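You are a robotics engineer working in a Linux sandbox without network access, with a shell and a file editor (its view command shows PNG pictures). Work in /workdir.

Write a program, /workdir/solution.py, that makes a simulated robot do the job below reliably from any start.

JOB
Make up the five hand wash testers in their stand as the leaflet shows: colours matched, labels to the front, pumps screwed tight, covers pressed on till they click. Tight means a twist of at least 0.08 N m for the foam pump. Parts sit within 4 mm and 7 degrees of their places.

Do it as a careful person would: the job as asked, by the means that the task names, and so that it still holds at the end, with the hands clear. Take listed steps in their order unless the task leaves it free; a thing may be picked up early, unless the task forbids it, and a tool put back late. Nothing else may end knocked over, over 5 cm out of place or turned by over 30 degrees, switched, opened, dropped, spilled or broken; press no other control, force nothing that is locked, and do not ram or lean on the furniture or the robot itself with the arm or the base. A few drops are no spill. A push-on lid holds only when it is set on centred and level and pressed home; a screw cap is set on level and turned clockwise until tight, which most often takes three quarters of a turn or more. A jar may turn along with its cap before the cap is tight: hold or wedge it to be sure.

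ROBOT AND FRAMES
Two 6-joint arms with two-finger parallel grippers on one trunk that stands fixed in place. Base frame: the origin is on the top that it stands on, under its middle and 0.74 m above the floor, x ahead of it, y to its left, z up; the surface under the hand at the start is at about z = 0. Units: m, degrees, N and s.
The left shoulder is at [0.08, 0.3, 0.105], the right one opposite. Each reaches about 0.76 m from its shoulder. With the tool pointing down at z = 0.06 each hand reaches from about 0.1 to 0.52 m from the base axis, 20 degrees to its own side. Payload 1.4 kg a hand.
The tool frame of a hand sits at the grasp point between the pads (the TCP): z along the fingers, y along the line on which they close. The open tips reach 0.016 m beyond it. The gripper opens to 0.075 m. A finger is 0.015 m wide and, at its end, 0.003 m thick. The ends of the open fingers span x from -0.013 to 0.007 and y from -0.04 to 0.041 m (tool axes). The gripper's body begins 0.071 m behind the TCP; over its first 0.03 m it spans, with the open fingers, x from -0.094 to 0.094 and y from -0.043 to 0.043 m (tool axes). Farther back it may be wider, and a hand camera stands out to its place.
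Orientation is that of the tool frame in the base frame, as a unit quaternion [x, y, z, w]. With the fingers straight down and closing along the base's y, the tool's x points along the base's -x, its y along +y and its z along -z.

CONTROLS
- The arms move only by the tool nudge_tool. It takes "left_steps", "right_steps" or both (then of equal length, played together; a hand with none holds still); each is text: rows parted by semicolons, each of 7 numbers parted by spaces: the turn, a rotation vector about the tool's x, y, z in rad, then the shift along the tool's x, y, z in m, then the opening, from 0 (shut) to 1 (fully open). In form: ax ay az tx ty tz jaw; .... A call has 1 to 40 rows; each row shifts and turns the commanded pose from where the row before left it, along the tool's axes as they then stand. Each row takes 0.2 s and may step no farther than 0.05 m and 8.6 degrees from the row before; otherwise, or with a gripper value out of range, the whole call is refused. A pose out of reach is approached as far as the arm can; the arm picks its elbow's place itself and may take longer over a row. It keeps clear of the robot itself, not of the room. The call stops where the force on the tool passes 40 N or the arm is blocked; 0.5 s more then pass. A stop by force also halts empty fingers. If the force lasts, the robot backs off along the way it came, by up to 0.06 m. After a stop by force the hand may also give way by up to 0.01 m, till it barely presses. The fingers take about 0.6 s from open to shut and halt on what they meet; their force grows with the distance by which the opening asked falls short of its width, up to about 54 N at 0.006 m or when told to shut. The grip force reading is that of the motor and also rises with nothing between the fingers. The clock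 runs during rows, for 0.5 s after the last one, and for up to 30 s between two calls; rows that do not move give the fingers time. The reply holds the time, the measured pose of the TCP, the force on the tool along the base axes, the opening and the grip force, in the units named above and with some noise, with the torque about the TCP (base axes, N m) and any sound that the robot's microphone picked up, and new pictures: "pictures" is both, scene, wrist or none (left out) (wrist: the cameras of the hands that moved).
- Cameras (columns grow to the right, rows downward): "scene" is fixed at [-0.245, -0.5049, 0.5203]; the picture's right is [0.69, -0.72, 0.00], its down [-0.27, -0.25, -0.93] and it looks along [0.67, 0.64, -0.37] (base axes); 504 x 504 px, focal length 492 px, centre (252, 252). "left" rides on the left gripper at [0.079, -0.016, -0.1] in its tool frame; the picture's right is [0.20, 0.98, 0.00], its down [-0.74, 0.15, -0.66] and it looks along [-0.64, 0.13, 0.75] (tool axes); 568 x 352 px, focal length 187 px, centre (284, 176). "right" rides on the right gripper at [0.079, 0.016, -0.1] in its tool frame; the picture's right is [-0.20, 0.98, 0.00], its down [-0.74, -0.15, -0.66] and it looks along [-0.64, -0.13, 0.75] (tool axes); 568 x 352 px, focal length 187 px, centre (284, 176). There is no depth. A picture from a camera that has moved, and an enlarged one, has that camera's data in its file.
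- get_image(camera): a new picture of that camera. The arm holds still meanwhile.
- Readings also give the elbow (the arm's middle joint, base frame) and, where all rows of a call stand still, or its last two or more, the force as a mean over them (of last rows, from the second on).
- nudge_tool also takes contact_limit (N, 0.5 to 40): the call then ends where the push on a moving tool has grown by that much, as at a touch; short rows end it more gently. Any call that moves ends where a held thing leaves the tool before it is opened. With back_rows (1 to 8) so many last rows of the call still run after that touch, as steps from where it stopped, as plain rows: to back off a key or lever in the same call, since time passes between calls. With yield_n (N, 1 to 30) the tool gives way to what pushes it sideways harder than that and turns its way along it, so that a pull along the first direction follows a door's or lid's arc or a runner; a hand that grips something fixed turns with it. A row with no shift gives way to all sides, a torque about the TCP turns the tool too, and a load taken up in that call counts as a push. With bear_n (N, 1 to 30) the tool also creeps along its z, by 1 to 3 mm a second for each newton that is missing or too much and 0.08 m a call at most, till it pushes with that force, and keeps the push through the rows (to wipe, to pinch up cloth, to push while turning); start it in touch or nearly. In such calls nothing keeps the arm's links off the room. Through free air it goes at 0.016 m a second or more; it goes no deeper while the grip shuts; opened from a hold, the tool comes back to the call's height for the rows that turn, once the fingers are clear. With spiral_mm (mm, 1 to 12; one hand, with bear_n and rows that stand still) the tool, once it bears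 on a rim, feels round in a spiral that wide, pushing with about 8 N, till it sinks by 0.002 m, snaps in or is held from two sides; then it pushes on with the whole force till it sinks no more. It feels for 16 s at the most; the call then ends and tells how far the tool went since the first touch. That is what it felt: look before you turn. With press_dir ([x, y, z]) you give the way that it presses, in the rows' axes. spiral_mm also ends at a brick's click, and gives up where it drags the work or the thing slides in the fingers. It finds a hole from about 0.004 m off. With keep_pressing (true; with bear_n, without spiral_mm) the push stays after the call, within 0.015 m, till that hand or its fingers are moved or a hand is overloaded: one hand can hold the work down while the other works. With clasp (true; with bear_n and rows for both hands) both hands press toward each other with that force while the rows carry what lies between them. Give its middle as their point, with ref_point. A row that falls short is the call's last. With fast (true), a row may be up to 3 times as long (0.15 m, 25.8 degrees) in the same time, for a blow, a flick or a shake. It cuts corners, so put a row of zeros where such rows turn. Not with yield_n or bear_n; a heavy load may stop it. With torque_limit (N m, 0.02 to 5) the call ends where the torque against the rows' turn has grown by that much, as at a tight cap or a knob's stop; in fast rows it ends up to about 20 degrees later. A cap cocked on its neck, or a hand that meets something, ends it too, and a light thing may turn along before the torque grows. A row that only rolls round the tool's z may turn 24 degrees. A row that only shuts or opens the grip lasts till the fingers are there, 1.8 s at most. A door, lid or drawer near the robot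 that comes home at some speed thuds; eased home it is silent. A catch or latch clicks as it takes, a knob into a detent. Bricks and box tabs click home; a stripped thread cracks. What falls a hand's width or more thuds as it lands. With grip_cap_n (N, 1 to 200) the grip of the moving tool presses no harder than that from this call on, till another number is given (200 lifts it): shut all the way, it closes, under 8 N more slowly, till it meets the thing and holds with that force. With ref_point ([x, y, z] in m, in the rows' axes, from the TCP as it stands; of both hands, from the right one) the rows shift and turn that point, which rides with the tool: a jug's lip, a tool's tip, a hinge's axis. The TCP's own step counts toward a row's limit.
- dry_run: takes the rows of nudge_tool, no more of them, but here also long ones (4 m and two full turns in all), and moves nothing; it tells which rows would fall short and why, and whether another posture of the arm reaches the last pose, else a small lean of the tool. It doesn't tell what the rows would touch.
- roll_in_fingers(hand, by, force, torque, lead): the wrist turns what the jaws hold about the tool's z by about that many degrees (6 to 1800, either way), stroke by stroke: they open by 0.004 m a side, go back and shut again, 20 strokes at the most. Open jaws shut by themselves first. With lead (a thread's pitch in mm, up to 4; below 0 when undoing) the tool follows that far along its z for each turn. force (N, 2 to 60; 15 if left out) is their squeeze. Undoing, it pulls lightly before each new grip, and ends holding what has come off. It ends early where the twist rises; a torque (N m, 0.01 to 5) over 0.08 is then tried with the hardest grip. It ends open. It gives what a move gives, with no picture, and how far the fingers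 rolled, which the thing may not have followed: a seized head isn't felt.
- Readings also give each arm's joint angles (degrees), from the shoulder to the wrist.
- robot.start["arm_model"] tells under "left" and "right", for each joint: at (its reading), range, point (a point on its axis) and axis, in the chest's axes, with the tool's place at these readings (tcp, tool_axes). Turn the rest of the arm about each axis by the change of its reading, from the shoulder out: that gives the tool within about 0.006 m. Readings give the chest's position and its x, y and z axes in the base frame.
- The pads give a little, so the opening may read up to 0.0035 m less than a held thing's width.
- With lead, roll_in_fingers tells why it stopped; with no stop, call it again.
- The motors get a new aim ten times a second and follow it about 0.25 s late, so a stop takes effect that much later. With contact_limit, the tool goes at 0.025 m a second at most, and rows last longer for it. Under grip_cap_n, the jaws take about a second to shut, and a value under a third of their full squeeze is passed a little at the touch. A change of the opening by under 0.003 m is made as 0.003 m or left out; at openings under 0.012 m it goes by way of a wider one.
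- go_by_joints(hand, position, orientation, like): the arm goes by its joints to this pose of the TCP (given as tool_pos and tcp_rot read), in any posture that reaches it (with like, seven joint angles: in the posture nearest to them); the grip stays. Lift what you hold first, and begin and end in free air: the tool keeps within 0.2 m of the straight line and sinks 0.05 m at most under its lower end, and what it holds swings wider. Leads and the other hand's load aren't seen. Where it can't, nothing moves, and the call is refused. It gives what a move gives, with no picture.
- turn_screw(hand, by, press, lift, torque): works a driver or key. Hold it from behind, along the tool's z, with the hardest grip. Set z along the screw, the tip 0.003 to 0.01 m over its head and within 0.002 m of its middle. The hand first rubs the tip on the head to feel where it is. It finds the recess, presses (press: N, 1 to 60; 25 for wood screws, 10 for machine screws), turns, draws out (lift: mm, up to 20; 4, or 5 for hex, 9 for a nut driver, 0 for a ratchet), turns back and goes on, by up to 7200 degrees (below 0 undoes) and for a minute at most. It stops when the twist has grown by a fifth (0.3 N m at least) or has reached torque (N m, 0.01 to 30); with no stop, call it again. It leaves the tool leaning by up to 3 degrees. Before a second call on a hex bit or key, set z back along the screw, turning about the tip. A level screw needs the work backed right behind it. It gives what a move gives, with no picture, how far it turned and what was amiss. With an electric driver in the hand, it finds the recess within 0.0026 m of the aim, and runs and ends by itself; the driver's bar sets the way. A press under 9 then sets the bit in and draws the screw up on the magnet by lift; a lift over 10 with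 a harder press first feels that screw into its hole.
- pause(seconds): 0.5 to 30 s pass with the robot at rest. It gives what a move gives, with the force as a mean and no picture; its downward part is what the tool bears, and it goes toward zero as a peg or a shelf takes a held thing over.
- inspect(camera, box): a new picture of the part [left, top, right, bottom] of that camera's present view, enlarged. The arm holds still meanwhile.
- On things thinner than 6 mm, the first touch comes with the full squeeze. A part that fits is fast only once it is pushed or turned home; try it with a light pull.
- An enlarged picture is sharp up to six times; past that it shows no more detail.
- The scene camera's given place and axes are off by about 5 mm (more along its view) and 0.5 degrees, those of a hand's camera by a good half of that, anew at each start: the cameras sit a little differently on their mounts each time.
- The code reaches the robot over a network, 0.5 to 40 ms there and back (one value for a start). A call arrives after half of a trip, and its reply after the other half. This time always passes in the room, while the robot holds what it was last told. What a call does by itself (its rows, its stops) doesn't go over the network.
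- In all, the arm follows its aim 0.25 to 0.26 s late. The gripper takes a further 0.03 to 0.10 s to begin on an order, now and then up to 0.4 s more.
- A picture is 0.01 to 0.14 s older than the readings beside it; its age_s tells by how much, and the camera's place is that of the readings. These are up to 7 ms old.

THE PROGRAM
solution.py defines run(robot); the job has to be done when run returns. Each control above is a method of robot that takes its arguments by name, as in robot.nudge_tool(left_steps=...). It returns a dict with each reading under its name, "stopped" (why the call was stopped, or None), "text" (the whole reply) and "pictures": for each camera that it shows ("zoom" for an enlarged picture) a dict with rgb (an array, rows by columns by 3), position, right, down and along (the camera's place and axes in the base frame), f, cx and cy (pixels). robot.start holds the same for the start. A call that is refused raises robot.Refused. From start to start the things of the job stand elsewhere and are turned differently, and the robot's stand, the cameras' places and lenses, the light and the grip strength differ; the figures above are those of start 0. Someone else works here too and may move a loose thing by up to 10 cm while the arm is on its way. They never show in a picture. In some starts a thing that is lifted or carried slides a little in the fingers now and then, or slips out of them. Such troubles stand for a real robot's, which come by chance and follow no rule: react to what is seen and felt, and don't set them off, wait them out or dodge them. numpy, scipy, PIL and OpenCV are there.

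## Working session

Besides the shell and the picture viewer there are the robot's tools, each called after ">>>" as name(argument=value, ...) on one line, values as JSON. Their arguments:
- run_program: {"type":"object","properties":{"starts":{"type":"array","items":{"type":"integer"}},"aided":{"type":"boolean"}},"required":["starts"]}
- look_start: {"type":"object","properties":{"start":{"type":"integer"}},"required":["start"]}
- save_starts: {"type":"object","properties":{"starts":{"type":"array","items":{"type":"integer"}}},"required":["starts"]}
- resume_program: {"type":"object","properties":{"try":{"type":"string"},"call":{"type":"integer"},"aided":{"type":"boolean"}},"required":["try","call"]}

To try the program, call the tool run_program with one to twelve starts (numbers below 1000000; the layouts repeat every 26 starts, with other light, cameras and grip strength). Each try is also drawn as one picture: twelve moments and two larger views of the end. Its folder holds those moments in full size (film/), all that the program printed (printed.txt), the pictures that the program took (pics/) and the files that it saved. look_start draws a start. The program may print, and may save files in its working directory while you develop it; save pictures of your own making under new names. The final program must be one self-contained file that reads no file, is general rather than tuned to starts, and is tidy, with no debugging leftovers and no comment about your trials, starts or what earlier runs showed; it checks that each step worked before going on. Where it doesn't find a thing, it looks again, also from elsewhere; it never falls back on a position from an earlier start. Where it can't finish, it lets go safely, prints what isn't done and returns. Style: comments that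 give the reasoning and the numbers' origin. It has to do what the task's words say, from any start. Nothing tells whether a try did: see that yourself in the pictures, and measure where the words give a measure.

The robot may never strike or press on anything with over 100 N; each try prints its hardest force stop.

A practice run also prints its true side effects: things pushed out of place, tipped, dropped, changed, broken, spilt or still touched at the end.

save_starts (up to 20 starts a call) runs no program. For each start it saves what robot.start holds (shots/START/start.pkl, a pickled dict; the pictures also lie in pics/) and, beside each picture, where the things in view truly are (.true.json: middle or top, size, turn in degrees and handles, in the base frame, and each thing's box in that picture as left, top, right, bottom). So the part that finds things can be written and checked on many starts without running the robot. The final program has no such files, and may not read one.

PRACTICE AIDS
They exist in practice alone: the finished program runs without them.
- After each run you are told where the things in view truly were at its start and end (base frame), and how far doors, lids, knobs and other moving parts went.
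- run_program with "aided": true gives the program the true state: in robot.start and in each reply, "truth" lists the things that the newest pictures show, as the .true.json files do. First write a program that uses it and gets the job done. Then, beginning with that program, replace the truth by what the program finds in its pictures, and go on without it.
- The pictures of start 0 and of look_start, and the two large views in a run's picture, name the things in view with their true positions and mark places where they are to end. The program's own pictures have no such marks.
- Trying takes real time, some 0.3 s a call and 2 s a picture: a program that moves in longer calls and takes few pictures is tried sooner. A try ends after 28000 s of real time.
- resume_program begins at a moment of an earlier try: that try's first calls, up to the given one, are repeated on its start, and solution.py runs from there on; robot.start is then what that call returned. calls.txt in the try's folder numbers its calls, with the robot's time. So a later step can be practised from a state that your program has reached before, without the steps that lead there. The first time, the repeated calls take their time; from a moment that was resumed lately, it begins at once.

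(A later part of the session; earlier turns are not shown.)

View /workdir/dev/m.png

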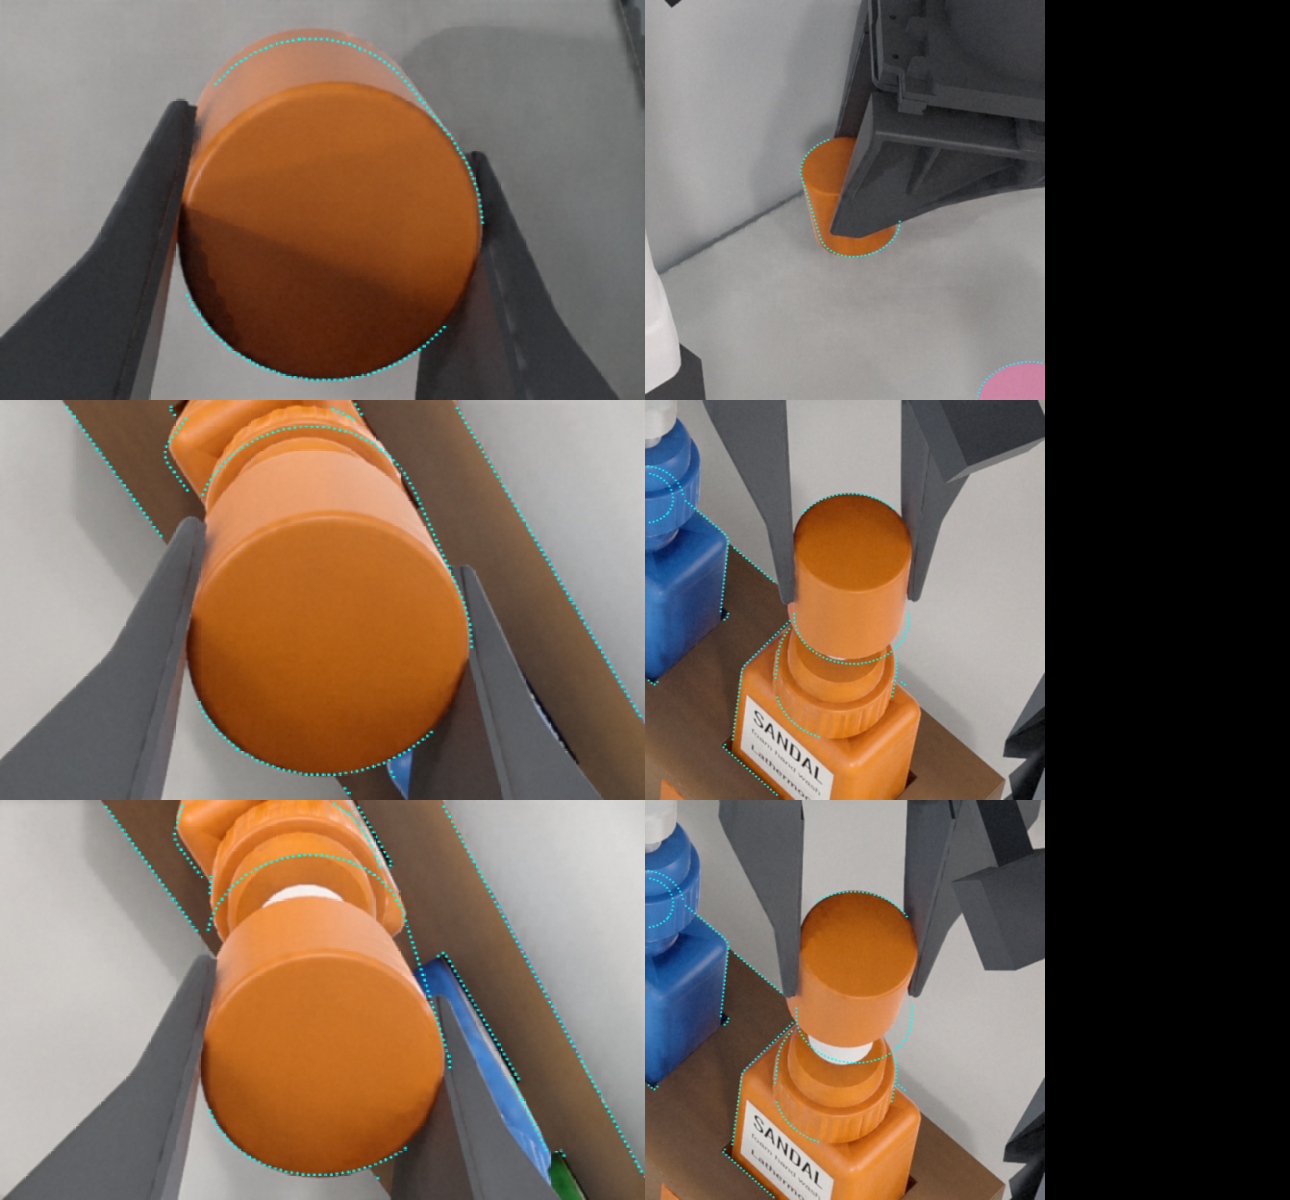

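```bash
cd /workdir && wc -l src/*.py dev/*.py && cat src/10_geom.py src/20_shapes.py src/30_picture.py
```

```text
   122 src/10_geom.py
   164 src/20_shapes.py
   183 src/30_picture.py
    81 src/40_chain.py
   179 src/50_belief.py
   194 src/60_arm.py
    87 src/70_search.py
   239 src/75_world.py
   218 src/80_plan.py
    94 src/85_survey.py
   117 src/90_handle.py
   146 src/95_job.py
    70 dev/ba.py
     4 dev/build.py
    12 dev/calls.py
    27 dev/col.py
     6 dev/ed.py
    72 dev/full.py
    36 dev/kin.py
    13 dev/lay.py
    33 dev/log.py
     7 dev/m2.py
    11 dev/m3.py
    18 dev/m4.py
    22 dev/meas.py
    11 dev/mm.py
    10 dev/mont.py
    17 dev/mv.py
     7 dev/mv2.py
    22 dev/mv3.py
     9 dev/p1.py
    27 dev/plan1.py
    12 dev/r1.py
    34 dev/r2.py
    45 dev/rp.py
     6 dev/stop.py
    22 dev/t1.py
    23 dev/t10.py
    12 dev/t11.py
    14 dev/t12.py
    26 dev/t13.py
     9 dev/t14.py
    22 dev/t15.py
    65 dev/t2.py
    30 dev/t3.py
    27 dev/t4.py
    20 dev/t5.py
    15 dev/t6.py
    11 dev/t7.py
    17 dev/t8.py
    35 dev/t9.py
     9 dev/tw.py
    56 dev/x0.py
    41 dev/x1.py
    28 dev/x2.py
    16 dev/x3.py
     8 dev/x4.py
    14 dev/x5.py
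    33 dev/x6.py
    40 dev/x7.py
    11 dev/x8.py
  2959 total
import copy
import math
from collections import namedtuple

import cv2
import numpy as np
from scipy.linalg import block_diag
from scipy.spatial import ConvexHull

MM = 0.001
DEG = math.pi / 180
UP = np.array([0.0, 0.0, 1.0])


class Trouble(Exception):
    """A step did not work out; the text says what was seen or felt."""


# ---------------------------------------------------------------- poses

def rot(vector):
    return cv2.Rodrigues(np.asarray(vector, float))[0]


def rotvec(R):
    """The rotation vector of R; the sine form keeps very small turns exact."""
    v = np.array([R[2, 1] - R[1, 2], R[0, 2] - R[2, 0], R[1, 0] - R[0, 1]]) / 2
    s, c = np.linalg.norm(v), (np.trace(R) - 1) / 2
    if c < -0.9:
        return cv2.Rodrigues(np.ascontiguousarray(R))[0].ravel()
    return v * (math.atan2(s, c) / s) if s > 1e-9 else v


def from_quaternion(xyzw):
    sine = size(xyzw[:3])
    return rot(np.multiply(xyzw[:3], 2 * math.atan2(sine, xyzw[3]) / max(sine, 1e-9)))


def to_quaternion(R):
    vector = rotvec(R)
    return np.r_[vector * np.sinc(size(vector) / (2 * math.pi)) / 2, math.cos(size(vector) / 2)]


def pose(p=(0, 0, 0), R=None):
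    T = np.eye(4)
    T[:3, 3] = p
    if R is not None:
        T[:3, :3] = R
    return T


def standing(x, y, z=0.0, yaw=0.0):
    return pose((x, y, z), rot(UP * yaw))


def inverse(T):
    return pose(-T[:3, :3].T @ T[:3, 3], T[:3, :3].T)


def place(T, points):
    return np.asarray(points) @ T[:3, :3].T + T[:3, 3]


def carried(frames, balls):
    """Balls (x, y, z, radius) given in each of an array of frames, in the base frame."""
    centres = balls[..., :3] @ frames[:, :3, :3].transpose(0, 2, 1) + frames[:, None, :3, 3]
    return np.concatenate([centres, np.broadcast_to(balls[..., 3:], centres.shape[:2] + (1,))], 2)


def shifted(T, by):
    """A pose, or an array of poses, moved along the base axes."""
    result = np.array(T)
    result[..., :3, 3] += by
    return result


def backed(T, by):
    """A tool pose, or an array of them, drawn back along its fingers."""
    return T @ pose((0, 0, -by))


def twisted(T, twist):
    """T after a shift (first three) and a turn (last three) along its own axes."""
    return T @ pose(twist[:3], rot(twist[3:]))


def gap(A, B):
    """Shift and turn, along the base axes, that lead from A to B."""
    return np.r_[B[:3, 3] - A[:3, 3], rotvec(B[:3, :3] @ A[:3, :3].T)]


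def moved(T, step):
    """T after a shift and turn along the base axes: undoes gap()."""
    return pose(T[:3, 3] + step[:3], rot(step[3:]) @ T[:3, :3])


def own_axes(T):
    """Maps a small motion along T's own axes to (shift at the base origin, turn)."""
    R, M = T[:3, :3], np.zeros((6, 6))
    M[:3, :3] = M[3:, 3:] = R
    M[:3, 3:] = np.cross(T[:3, 3], R.T).T
    return M


def yaw_of(T):
    return math.atan2(T[1, 0], T[0, 0])


def lean_of(T):
    return math.acos(np.clip(T[2, 2], -1, 1))


def wrap(angle):
    return (angle + math.pi) % (2 * math.pi) - math.pi


def unit(v):
    return v / np.linalg.norm(v)


def size(v):
    return float(np.linalg.norm(v))
# ---------------------------------------------------------------- shapes
# Sizes in mm, measured in enlarged pictures. Each thing's frame is at the middle of its foot.

def ring(z, half_x, half_y=None, corner=None, n=8):
    """Points round a rounded rectangle, or a circle if only a radius is given."""
    half_y = half_x if half_y is None else half_y
    corner = half_x if corner is None else corner
    a = (np.arange(4 * n) + 0.5) * math.pi / (2 * n)
    c, s = np.cos(a), np.sin(a)
    x = np.sign(c) * (half_x - corner) + corner * c
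    y = np.sign(s) * (half_y - corner) + corner * s
    return np.c_[x, y, np.full(4 * n, z)] * MM


class Solid:
    """A convex piece. Its corners give its outline, its faces tell what it hides.

    `look` names what its edge is told by: "own" paint, "wood", "white", "dark", or None for no edge.
    """

    def __init__(self, look, corners, coarse=None, rounding=0.0):
        self.look, self.corners, self.rounding = look, corners, rounding
        self.coarse = corners if coarse is None else coarse
        faces = ConvexHull(self.coarse).equations
        self.faces = faces[np.unique(np.round(faces, 4), axis=0, return_index=True)[1]]
        self.centre, self.half = (corners.max(0) + corners.min(0)) / 2, np.ptp(corners, axis=0) / 2

    def hides(self, eye, points, margin):
        """Which lines of sight meet the piece, grown by margin: before their points, and at all."""
        normals = self.faces[:, :3]
        at_eye = normals @ eye + self.faces[:, 3] - margin
        rate = (points - eye) @ normals.T
        cross = -at_eye / np.where(np.abs(rate) < 1e-12, 1e-12, rate)
        enter = np.where(rate < 0, cross, 0).max(1)
        leave = np.where(rate >= 0, cross, np.inf).min(1)
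        return (enter < leave) & (enter < 1), enter < leave

    def distance(self, points):
        """Signed distance from the upright, round-cornered box that encloses the piece."""
        x, y, z = (np.abs(points - self.centre) - self.half).T
        x, y = x + self.rounding, y + self.rounding
        side = np.hypot(np.maximum(x, 0), np.maximum(y, 0)) + np.minimum(np.maximum(x, y), 0) - self.rounding
        return np.hypot(np.maximum(side, 0), np.maximum(z, 0)) + np.minimum(np.maximum(side, z), 0)


def turned(look, *rings, at=(0, 0, 0)):
    fine, coarse = (np.vstack([ring(*r, n=n) for r in rings]) + np.multiply(at, MM) for n in (8, 3))
    return Solid(look, fine, coarse, max(r[-1] for r in rings if r[1] == max(w[1] for w in rings)) * MM)


def block(look, x, y, z):
    return Solid(look, np.array([(a, b, c) for a in x for b in y for c in z]) * MM)


class Shape:
    """Convex pieces, and the rims of holes, which look darker inside."""

    def __init__(self, solids, rims=()):
        self.solids, self.rims = solids, rims
        self.corners = np.vstack([s.coarse for s in solids])
        self.low, self.high = self.corners.min(0), self.corners.max(0)
        self.middle = (self.low + self.high) / 2
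        self.radius = np.linalg.norm(self.corners - self.middle, axis=1).max()


# The leaflet's order of the pockets, from the left for someone who faces the tags. The tags are on
# the stand's -y face, and a bottle's label is on its own -y face.
COLOURS = ("pink", "yellow", "green", "blue", "orange")
POCKET_PITCH, STAND_TOP = 76 * MM, 34 * MM
POCKET_X = dict(zip(COLOURS, np.arange(-2, 3) * POCKET_PITCH))
STAND = Shape([block("wood", (-195, 195), (-34.8, 34.8), (0, 34))],
              [np.array([(x + a * 23.8 * MM, b * 16.8 * MM, STAND_TOP) for a, b in ((1, 1), (-1, 1), (-1, -1), (1, -1))])
               for x in POCKET_X.values()])
RACK = Shape([block("wood", (-130, 130), (-38, 38), (0, 6)), block("wood", (-130, 130), (-22, 22), (6, 71))])
RACK_PITCH = 50 * MM
BOTTLE = Shape([turned("own", (0, 20.3, 13.2, 2.4), (2, 22.4, 15.3, 3.4), (70.5, 22.4, 15.3, 3.4),
                       (72.7, 20.4, 13.3, 2.4), (74, 11.5)),
                turned("own", (72, 11.5), (85.5, 11.5), (86.5, 10.8))], [ring(86.5, 8.4)])
# From the tip up: tube, chamber, collar, the tier that takes the cover, stem and head.
PUMP = Shape([turned(None, (0, 2), (42, 2)), turned(None, (40, 2), (46, 6), (57.5, 6)),
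              turned("own", (57.5, 16.2), (58.5, 16.7), (72.3, 16.7), (73.3, 16)),
              turned("own", (72.3, 13.3), (80.6, 13.3), (82.1, 12.1)),
              turned(None, (82.1, 5), (90.6, 5)), turned("white", (90.6, 9), (100.6, 9), (101.6, 8))])
COVER = Shape([turned("own", (0, 15.5), (33.5, 15.5), (34.2, 14.8))])

# The hand, in the tool frame. A finger's pad lies in y = 0: rows of z, its back edge's x, its thickness.
FINGER = np.array([(14.5, -6.1, 1.75), (-14, -27.5, 7.1), (-37, -43.3, 16.9), (-57, -90, 23), (-74, -90, 25)])
FINGER_FRONT = 7.0
HAND = Shape([block(None, (-95, 7), (-48, 48), (-110, -70)), turned(None, (-175, 30), (-94, 30), at=(-44, 0, 0))])
LENS = Shape([block(None, (-16, 16), (-16, 16), (-30, 2))])
FULL_OPENING = 0.075


def finger_shape(side):
    cuts = [[(x, side * y, z) for x, y in ((FINGER_FRONT, 0), (FINGER_FRONT, thick), (back, 0), (back, 1.75))]
            for z, back, thick in FINGER]
    return Shape([Solid(look, np.array(a + b) * MM) for look, a, b in zip(("dark", "dark", None, None), cuts, cuts[1:])])


def hand_balls():
    """Balls that fill the shut hand: x, y, z, radius, and the side to which each goes as the hand opens.

    The last one is the camera's, counted from its lens.
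    """
    balls = []
    for z, count in ((13.5, 2), (7, 3), (0, 3), (-8, 3), (-17, 4), (-28, 4), (-42, 4), (-60, 5)):
        back, thick = (np.interp(-z, -FINGER[:, 0], column) for column in FINGER[:, 1:].T)
        radius = max(thick / 2, 2.0)
        balls += [(x, side * thick / 2, z, radius, side) for side in (1, -1)
                  for x in np.linspace(back + radius, FINGER_FRONT - radius, count)]
    balls += [(x, y, -86, 17, 0) for x in (-82, -56, -30, -6) for y in (-32, 0, 32)]
    balls += [(-44, 0, -120, 34, 0), (-44, 0, -160, 38, 0), (20, 0, -120, 14, 0), (55, 0, -118, 18, 0), (9, 0, -12, 23, 0)]
    return np.array(balls) * (MM, MM, MM, MM, 1)


HAND_BALLS = hand_balls()
DOWN = np.diag([-1.0, 1.0, -1.0])
PAD = np.array([0.0, 0.0, 8 * MM])    # the spot between the pads that goes onto a thing's axis
TIPS = np.array([1.0, 0.0, 16.0]) * MM    # the middle of the fingers' ends


def tool_pose(p, heading, tilt):
    """A pose whose fingers point down, tilted about the closing line toward the heading."""
    return pose(p, rot(UP * heading) @ rot((0, -tilt, 0)) @ DOWN)


def yaws(frame, step_deg, span_deg=360):
    """A frame turned about the upright through the base origin, in even steps."""
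    return np.array([standing(0, 0, 0, a * DEG) @ frame for a in range(0, span_deg, step_deg)])


def resting(grip_height, height, axis=(0, 0, 0)):
    """A thing turned by `axis` (degrees), with its grip point at a height over the origin."""
    return pose((0, 0, height * MM), rot(np.multiply(axis, DEG))) @ pose((0, 0, -grip_height * MM))


class Kind:
    """What bottles, pumps and covers each have in common (mm, degrees, N).

    grip: the height on it at which the pads close. sides: the headings from which they do, with its width
    there; a round thing has one and may be spun to any. rests: the ways in which it stands or lies, the
    proper one first. stops: those of them in which it may be put down. seat: its final height over its
    base's foot. gates: the heights over the seat at which it is checked on the way in, with the sideways
    error allowed there, which is small just above a tight fit.
    """

    def __init__(self, name, shape, grip, sides, squeeze, rests, stops, seat, gates):
        self.name, self.shape, self.squeeze, self.round = name, shape, squeeze, len(sides) == 1
        self.grip, self.seat, self.gates = UP * grip * MM, seat * MM, np.multiply(gates, MM)
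        self.rests = [resting(grip, *rest) for rest in rests]
        self.stops = [self.rests[k] for k in stops]
        self.spins = yaws(np.eye(4), 15 if self.round else 360)
        choices = [(heading * DEG, tilt * DEG, width * MM) for heading, width in sides for tilt in range(-140, 141, 10)]
        self.grasps = np.array([backed(tool_pose(self.grip, heading, tilt), PAD[2]) for heading, tilt, _ in choices])
        self.widths = np.array([width for _, _, width in choices])


# Grip heights leave the fingertips clear of the stand, the rack's top and the pump's collar.
BOTTLES = Kind("bottle", BOTTLE, grip=52, sides=[(0, 31.7), (90, 45.6), (180, 31.7), (270, 45.6)], squeeze=20,
               rests=[(52,), (15.3, (90, 0, 0)), (22.4, (0, 90, 0))], stops=[0], seat=8, gates=[(31, 1), (14, 4), (0, 4)])
PUMPS = Kind("pump", PUMP, grip=69.5, sides=[(0, 33.4)], squeeze=15,
             rests=[(83.5,), (16.5, (0, 100, 0))], stops=[1], seat=16.5, gates=[(77, 2.5), (17, 1), (10, 5)])
COVERS = Kind("cover", COVER, grip=20, sides=[(0, 31)], squeeze=8,
              rests=[(20,), (15.5, (0, 90, 0))], stops=[0, 1], seat=74.4, gates=[(33, 1.3), (13, 1), (1, 4)])
# ---------------------------------------------------------------- pictures

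# Hue (degrees) and saturation of each paint and of the wood, with the grey top made neutral.
PAINT = {"pink": (-32, -2, 0.27, 0.85), "yellow": (41, 54, 0.62, 1.2), "green": (105, 150, 0.38, 1.2),
         "blue": (207, 232, 0.52, 1.2), "orange": (3, 23.5, 0.81, 1.2), "wood": (17, 39, 0.30, 0.83)}


def hue_and_saturation(rgb):
    hsv = cv2.cvtColor(np.ascontiguousarray(rgb, np.float32), cv2.COLOR_RGB2HSV)
    # Grain makes near-black pixels look colourful, so their saturation is faded out.
    return (hsv[..., 0] + 60) % 360 - 60, hsv[..., 1] * np.clip((hsv[..., 2] - 6) / 10, 0, 1)


def paint_share(hue, saturation, look):
    """0 to 1: how well each pixel matches a paint."""
    low, high, pale, deep = PAINT[look]
    by_hue = np.minimum(hue - low, high - hue) / 4 + 0.5
    by_saturation = np.minimum(saturation - pale, deep - saturation) / 0.1 + 0.5
    return np.clip(by_hue, 0, 1) * np.clip(by_saturation, 0, 1)


def grey_balance(rgb):
    """The colour cast, from the nearly grey pixels: top and walls fill most of a whole picture."""
    pixels = rgb[::3, ::3].reshape(-1, 3).astype(np.float32)
    top = pixels.max(1)
    grey = pixels[(top > 45) & (top < 245) & (top - pixels.min(1) < 0.3 * top)]
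    return np.median(grey / grey.mean(1, keepdims=True), 0)


class Picture:
    """A picture with its lens. `frame` is where the camera is now believed to have been, and `screens`
    are the robot's own parts, which may be in the way."""

    def __init__(self, data, camera, balance):
        self.camera, self.f = camera, data["f"]
        self.centre = np.array([data["cx"], data["cy"]]) - 0.5
        self.rgb = cv2.GaussianBlur(data["rgb"].astype(np.float32) / balance, (0, 0), 0.7)
        self.extent = np.array(self.rgb.shape[1::-1])
        axes = rot(rotvec(np.array([data["right"], data["down"], data["along"]], float).T))
        self.frame = pose(data["position"], axes)
        self.unsure, self.shares, self.screens = 0.0, {}, []

    def follow_camera(self, n):
        """Takes the camera's newest place, unless it has moved on; tells how the filter moves the picture."""
        if self.unsure:
            return np.zeros((6, n))
        self.frame = self.camera.frame
        return self.camera.motion(n)

    def still(self):
        """A copy that no longer follows or corrects its camera, and is trusted to a millimetre."""
        picture = copy.copy(self)
        picture.unsure = 1 * MM
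        picture.screens = [Thing(screen.shape, screen.frame) for screen in self.screens]
        return picture

    def share(self, look):
        if not self.shares:
            hue, saturation = hue_and_saturation(self.rgb)
            self.shares.update({name: paint_share(hue, saturation, name) for name in PAINT})
        return self.shares[look]

    def project(self, points):
        """Pixels and depths of points given in the base frame."""
        local = (points - self.frame[:3, 3]) @ self.frame[:3, :3]
        depth = local[..., 2]
        return local[..., :2] / np.maximum(depth, 1e-3)[..., None] * self.f + self.centre, depth

    def shows(self, pixels, depth, border=0):
        return (depth > 0.015) & (pixels >= border).all(-1) & (pixels <= self.extent - 1 - border).all(-1)

    def rays(self, pixels):
        flat = (np.asarray(pixels, float) - self.centre) / self.f
        return np.concatenate([flat, np.ones_like(flat[..., :1])], -1) @ self.frame[:3, :3].T

    def sample(self, pixels):
        pixels = pixels.astype(np.float32)
        return cv2.remap(self.rgb, pixels[..., 0], pixels[..., 1], cv2.INTER_LINEAR, borderMode=cv2.BORDER_REPLICATE)

    def find_edges(self, pixels, normals, look, reach):
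        """How far along each outward normal the true edge lies (px), and how clear it is (0 to 1)."""
        band = 4
        steps = np.arange(-reach - band, reach + band + 1)
        lines = pixels[:, None] + steps[:, None] * normals[:, None]
        side = (normals[:, ::-1] * (1, -1))[:, None]
        profile = sum(self.sample(lines + k * side) for k in (-1, 0, 1)) / 3
        if look in PAINT:
            level = paint_share(*hue_and_saturation(profile), look)
        else:
            level = np.log(profile.mean(2) + 6) * (-1.6 if look == "dark" else 2.5)
        sums = np.cumsum(np.pad(level, ((0, 0), (1, 0))), 1)
        at = np.arange(band, len(steps) - band)
        contrast = ((sums[:, at] - sums[:, at - band]) - (sums[:, at + band + 1] - sums[:, at + 1])) / band
        if look == "white":
            contrast = np.abs(contrast)
        # Of several edges the nearer one is likelier.
        nearness = 1 - 0.5 * (steps[at] / (reach + 1)) ** 2
        best = at[np.argmax(np.tanh(contrast) * nearness, 1)]
        rows = np.arange(len(pixels))
        clear = np.clip(contrast[rows, best - band], 0, 1)
        # A paint's share flips off-centre in a blurred edge; the steepest colour change does not.
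        slope = np.zeros(level.shape)
        slope[:, 1:-1] = np.linalg.norm(profile[:, 2:] - profile[:, :-2], axis=2)
        near = best[:, None] + np.arange(-2, 3)
        peak = near[rows, np.argmax(slope[rows[:, None], near], 1)]
        a, b, c = (slope[rows, peak + k] for k in (-1, 0, 1))
        fraction = np.clip((a - c) / np.minimum(2 * (a - 2 * b + c), -1e-6), -0.5, 0.5)
        inside = self.shows(lines[rows, peak], np.ones(len(rows)), border=band)
        return steps[peak] + fraction, clear * inside


def along_loop(picture, loop, spacing):
    """Evenly spread points on a closed line in space, with their normals out of it in the picture."""
    eye, axis = picture.frame[:3, 3], picture.frame[:3, 2]
    a, b = loop, np.roll(loop, -1, 0)
    da, db = (a - eye) @ axis, (b - eye) @ axis
    front = np.minimum(da, db) > 0.015
    pa, pb = picture.project(a)[0], picture.project(b)[0]
    length = np.linalg.norm(pb - pa, axis=1) * front
    ends = np.cumsum(length)
    marks = np.arange(spacing / 2, ends[-1], max(spacing, ends[-1] / 2000))
    k = np.searchsorted(ends, marks)
    share = 1 - (ends[k] - marks) / length[k]
    share = share * da[k] / (share * da[k] + (1 - share) * db[k])
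    points = a[k] + share[:, None] * (b[k] - a[k])
    normals = ((pb - pa)[k] / length[k, None])[:, ::-1] * (1, -1)
    # Which way round the loop runs is judged in space, as part of it may lie behind the camera.
    if np.cross(a - loop.mean(0), b - loop.mean(0)).sum(0) @ (loop.mean(0) - eye) < 0:
        normals = -normals
    return points, normals


def outline_loop(eye, corners):
    """The corners of a convex piece that make its outline as seen from eye, in order."""
    rays = corners - eye
    rays /= np.linalg.norm(rays, axis=1, keepdims=True)
    axis = unit(rays.mean(0))
    u = unit(np.cross(axis, (0.6, 0.64, 0.48)))
    flat = np.c_[rays @ u, rays @ np.cross(axis, u)] / np.maximum(rays @ axis, 0.02)[:, None]
    return corners[cv2.convexHull(flat.astype(np.float32) * 1000, returnPoints=False).ravel()]


def outline(picture, thing, others, spacing=5):
    """Visible edge points of a thing: a list of (look, points, normals), one for each piece."""
    eye, T = picture.frame[:3, 3], thing.frame
    loops = [(s.look, s, outline_loop(eye, place(T, s.corners))) for s in thing.shape.solids if s.look]
    if (eye - T[:3, 3]) @ T[:3, 2] > thing.shape.high[2]:
        loops += [("dark", None, place(T, rim)) for rim in thing.shape.rims]
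    found = []
    for look, solid, loop in loops:
        points, normals = along_loop(picture, loop, spacing)
        keep = picture.shows(*picture.project(points), border=3)
        points, normals = points[keep], normals[keep]
        if not len(points):
            continue
        look = thing.colour if look == "own" else look
        keep = np.ones(len(points), bool)
        if solid is not None:
            own_eye, own_points = place(inverse(T), eye), place(inverse(T), points)
            for other in thing.shape.solids:
                if other is not solid:
                    before, in_line = other.hides(own_eye, own_points, 0.3 * MM)
                    keep &= ~(in_line if other.look == solid.look else before)
        keep &= ~hidden(eye, points, [o for o in others if o is not thing])
        if keep.any():
            found.append((look, points[keep], normals[keep]))
    return found


def hidden(eye, points, things, blur=1.5 * MM):
    """Which points lie behind one of the things, or within blur of that."""
    result = np.zeros(len(points), bool)
    rays = points - eye
    rays /= np.linalg.norm(rays, axis=1, keepdims=True)
    for thing in things:
        to_middle = place(thing.frame, thing.shape.middle) - eye
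        near = to_middle @ to_middle - np.maximum(rays @ to_middle, 0) ** 2 < (thing.shape.radius + blur) ** 2
        if near.any():
            back = inverse(thing.frame)
            own_eye, own_points = place(back, eye), place(back, points[near])
            for solid in thing.shape.solids:
                result[near] |= solid.hides(own_eye, own_points, blur)[0]
    return result
```

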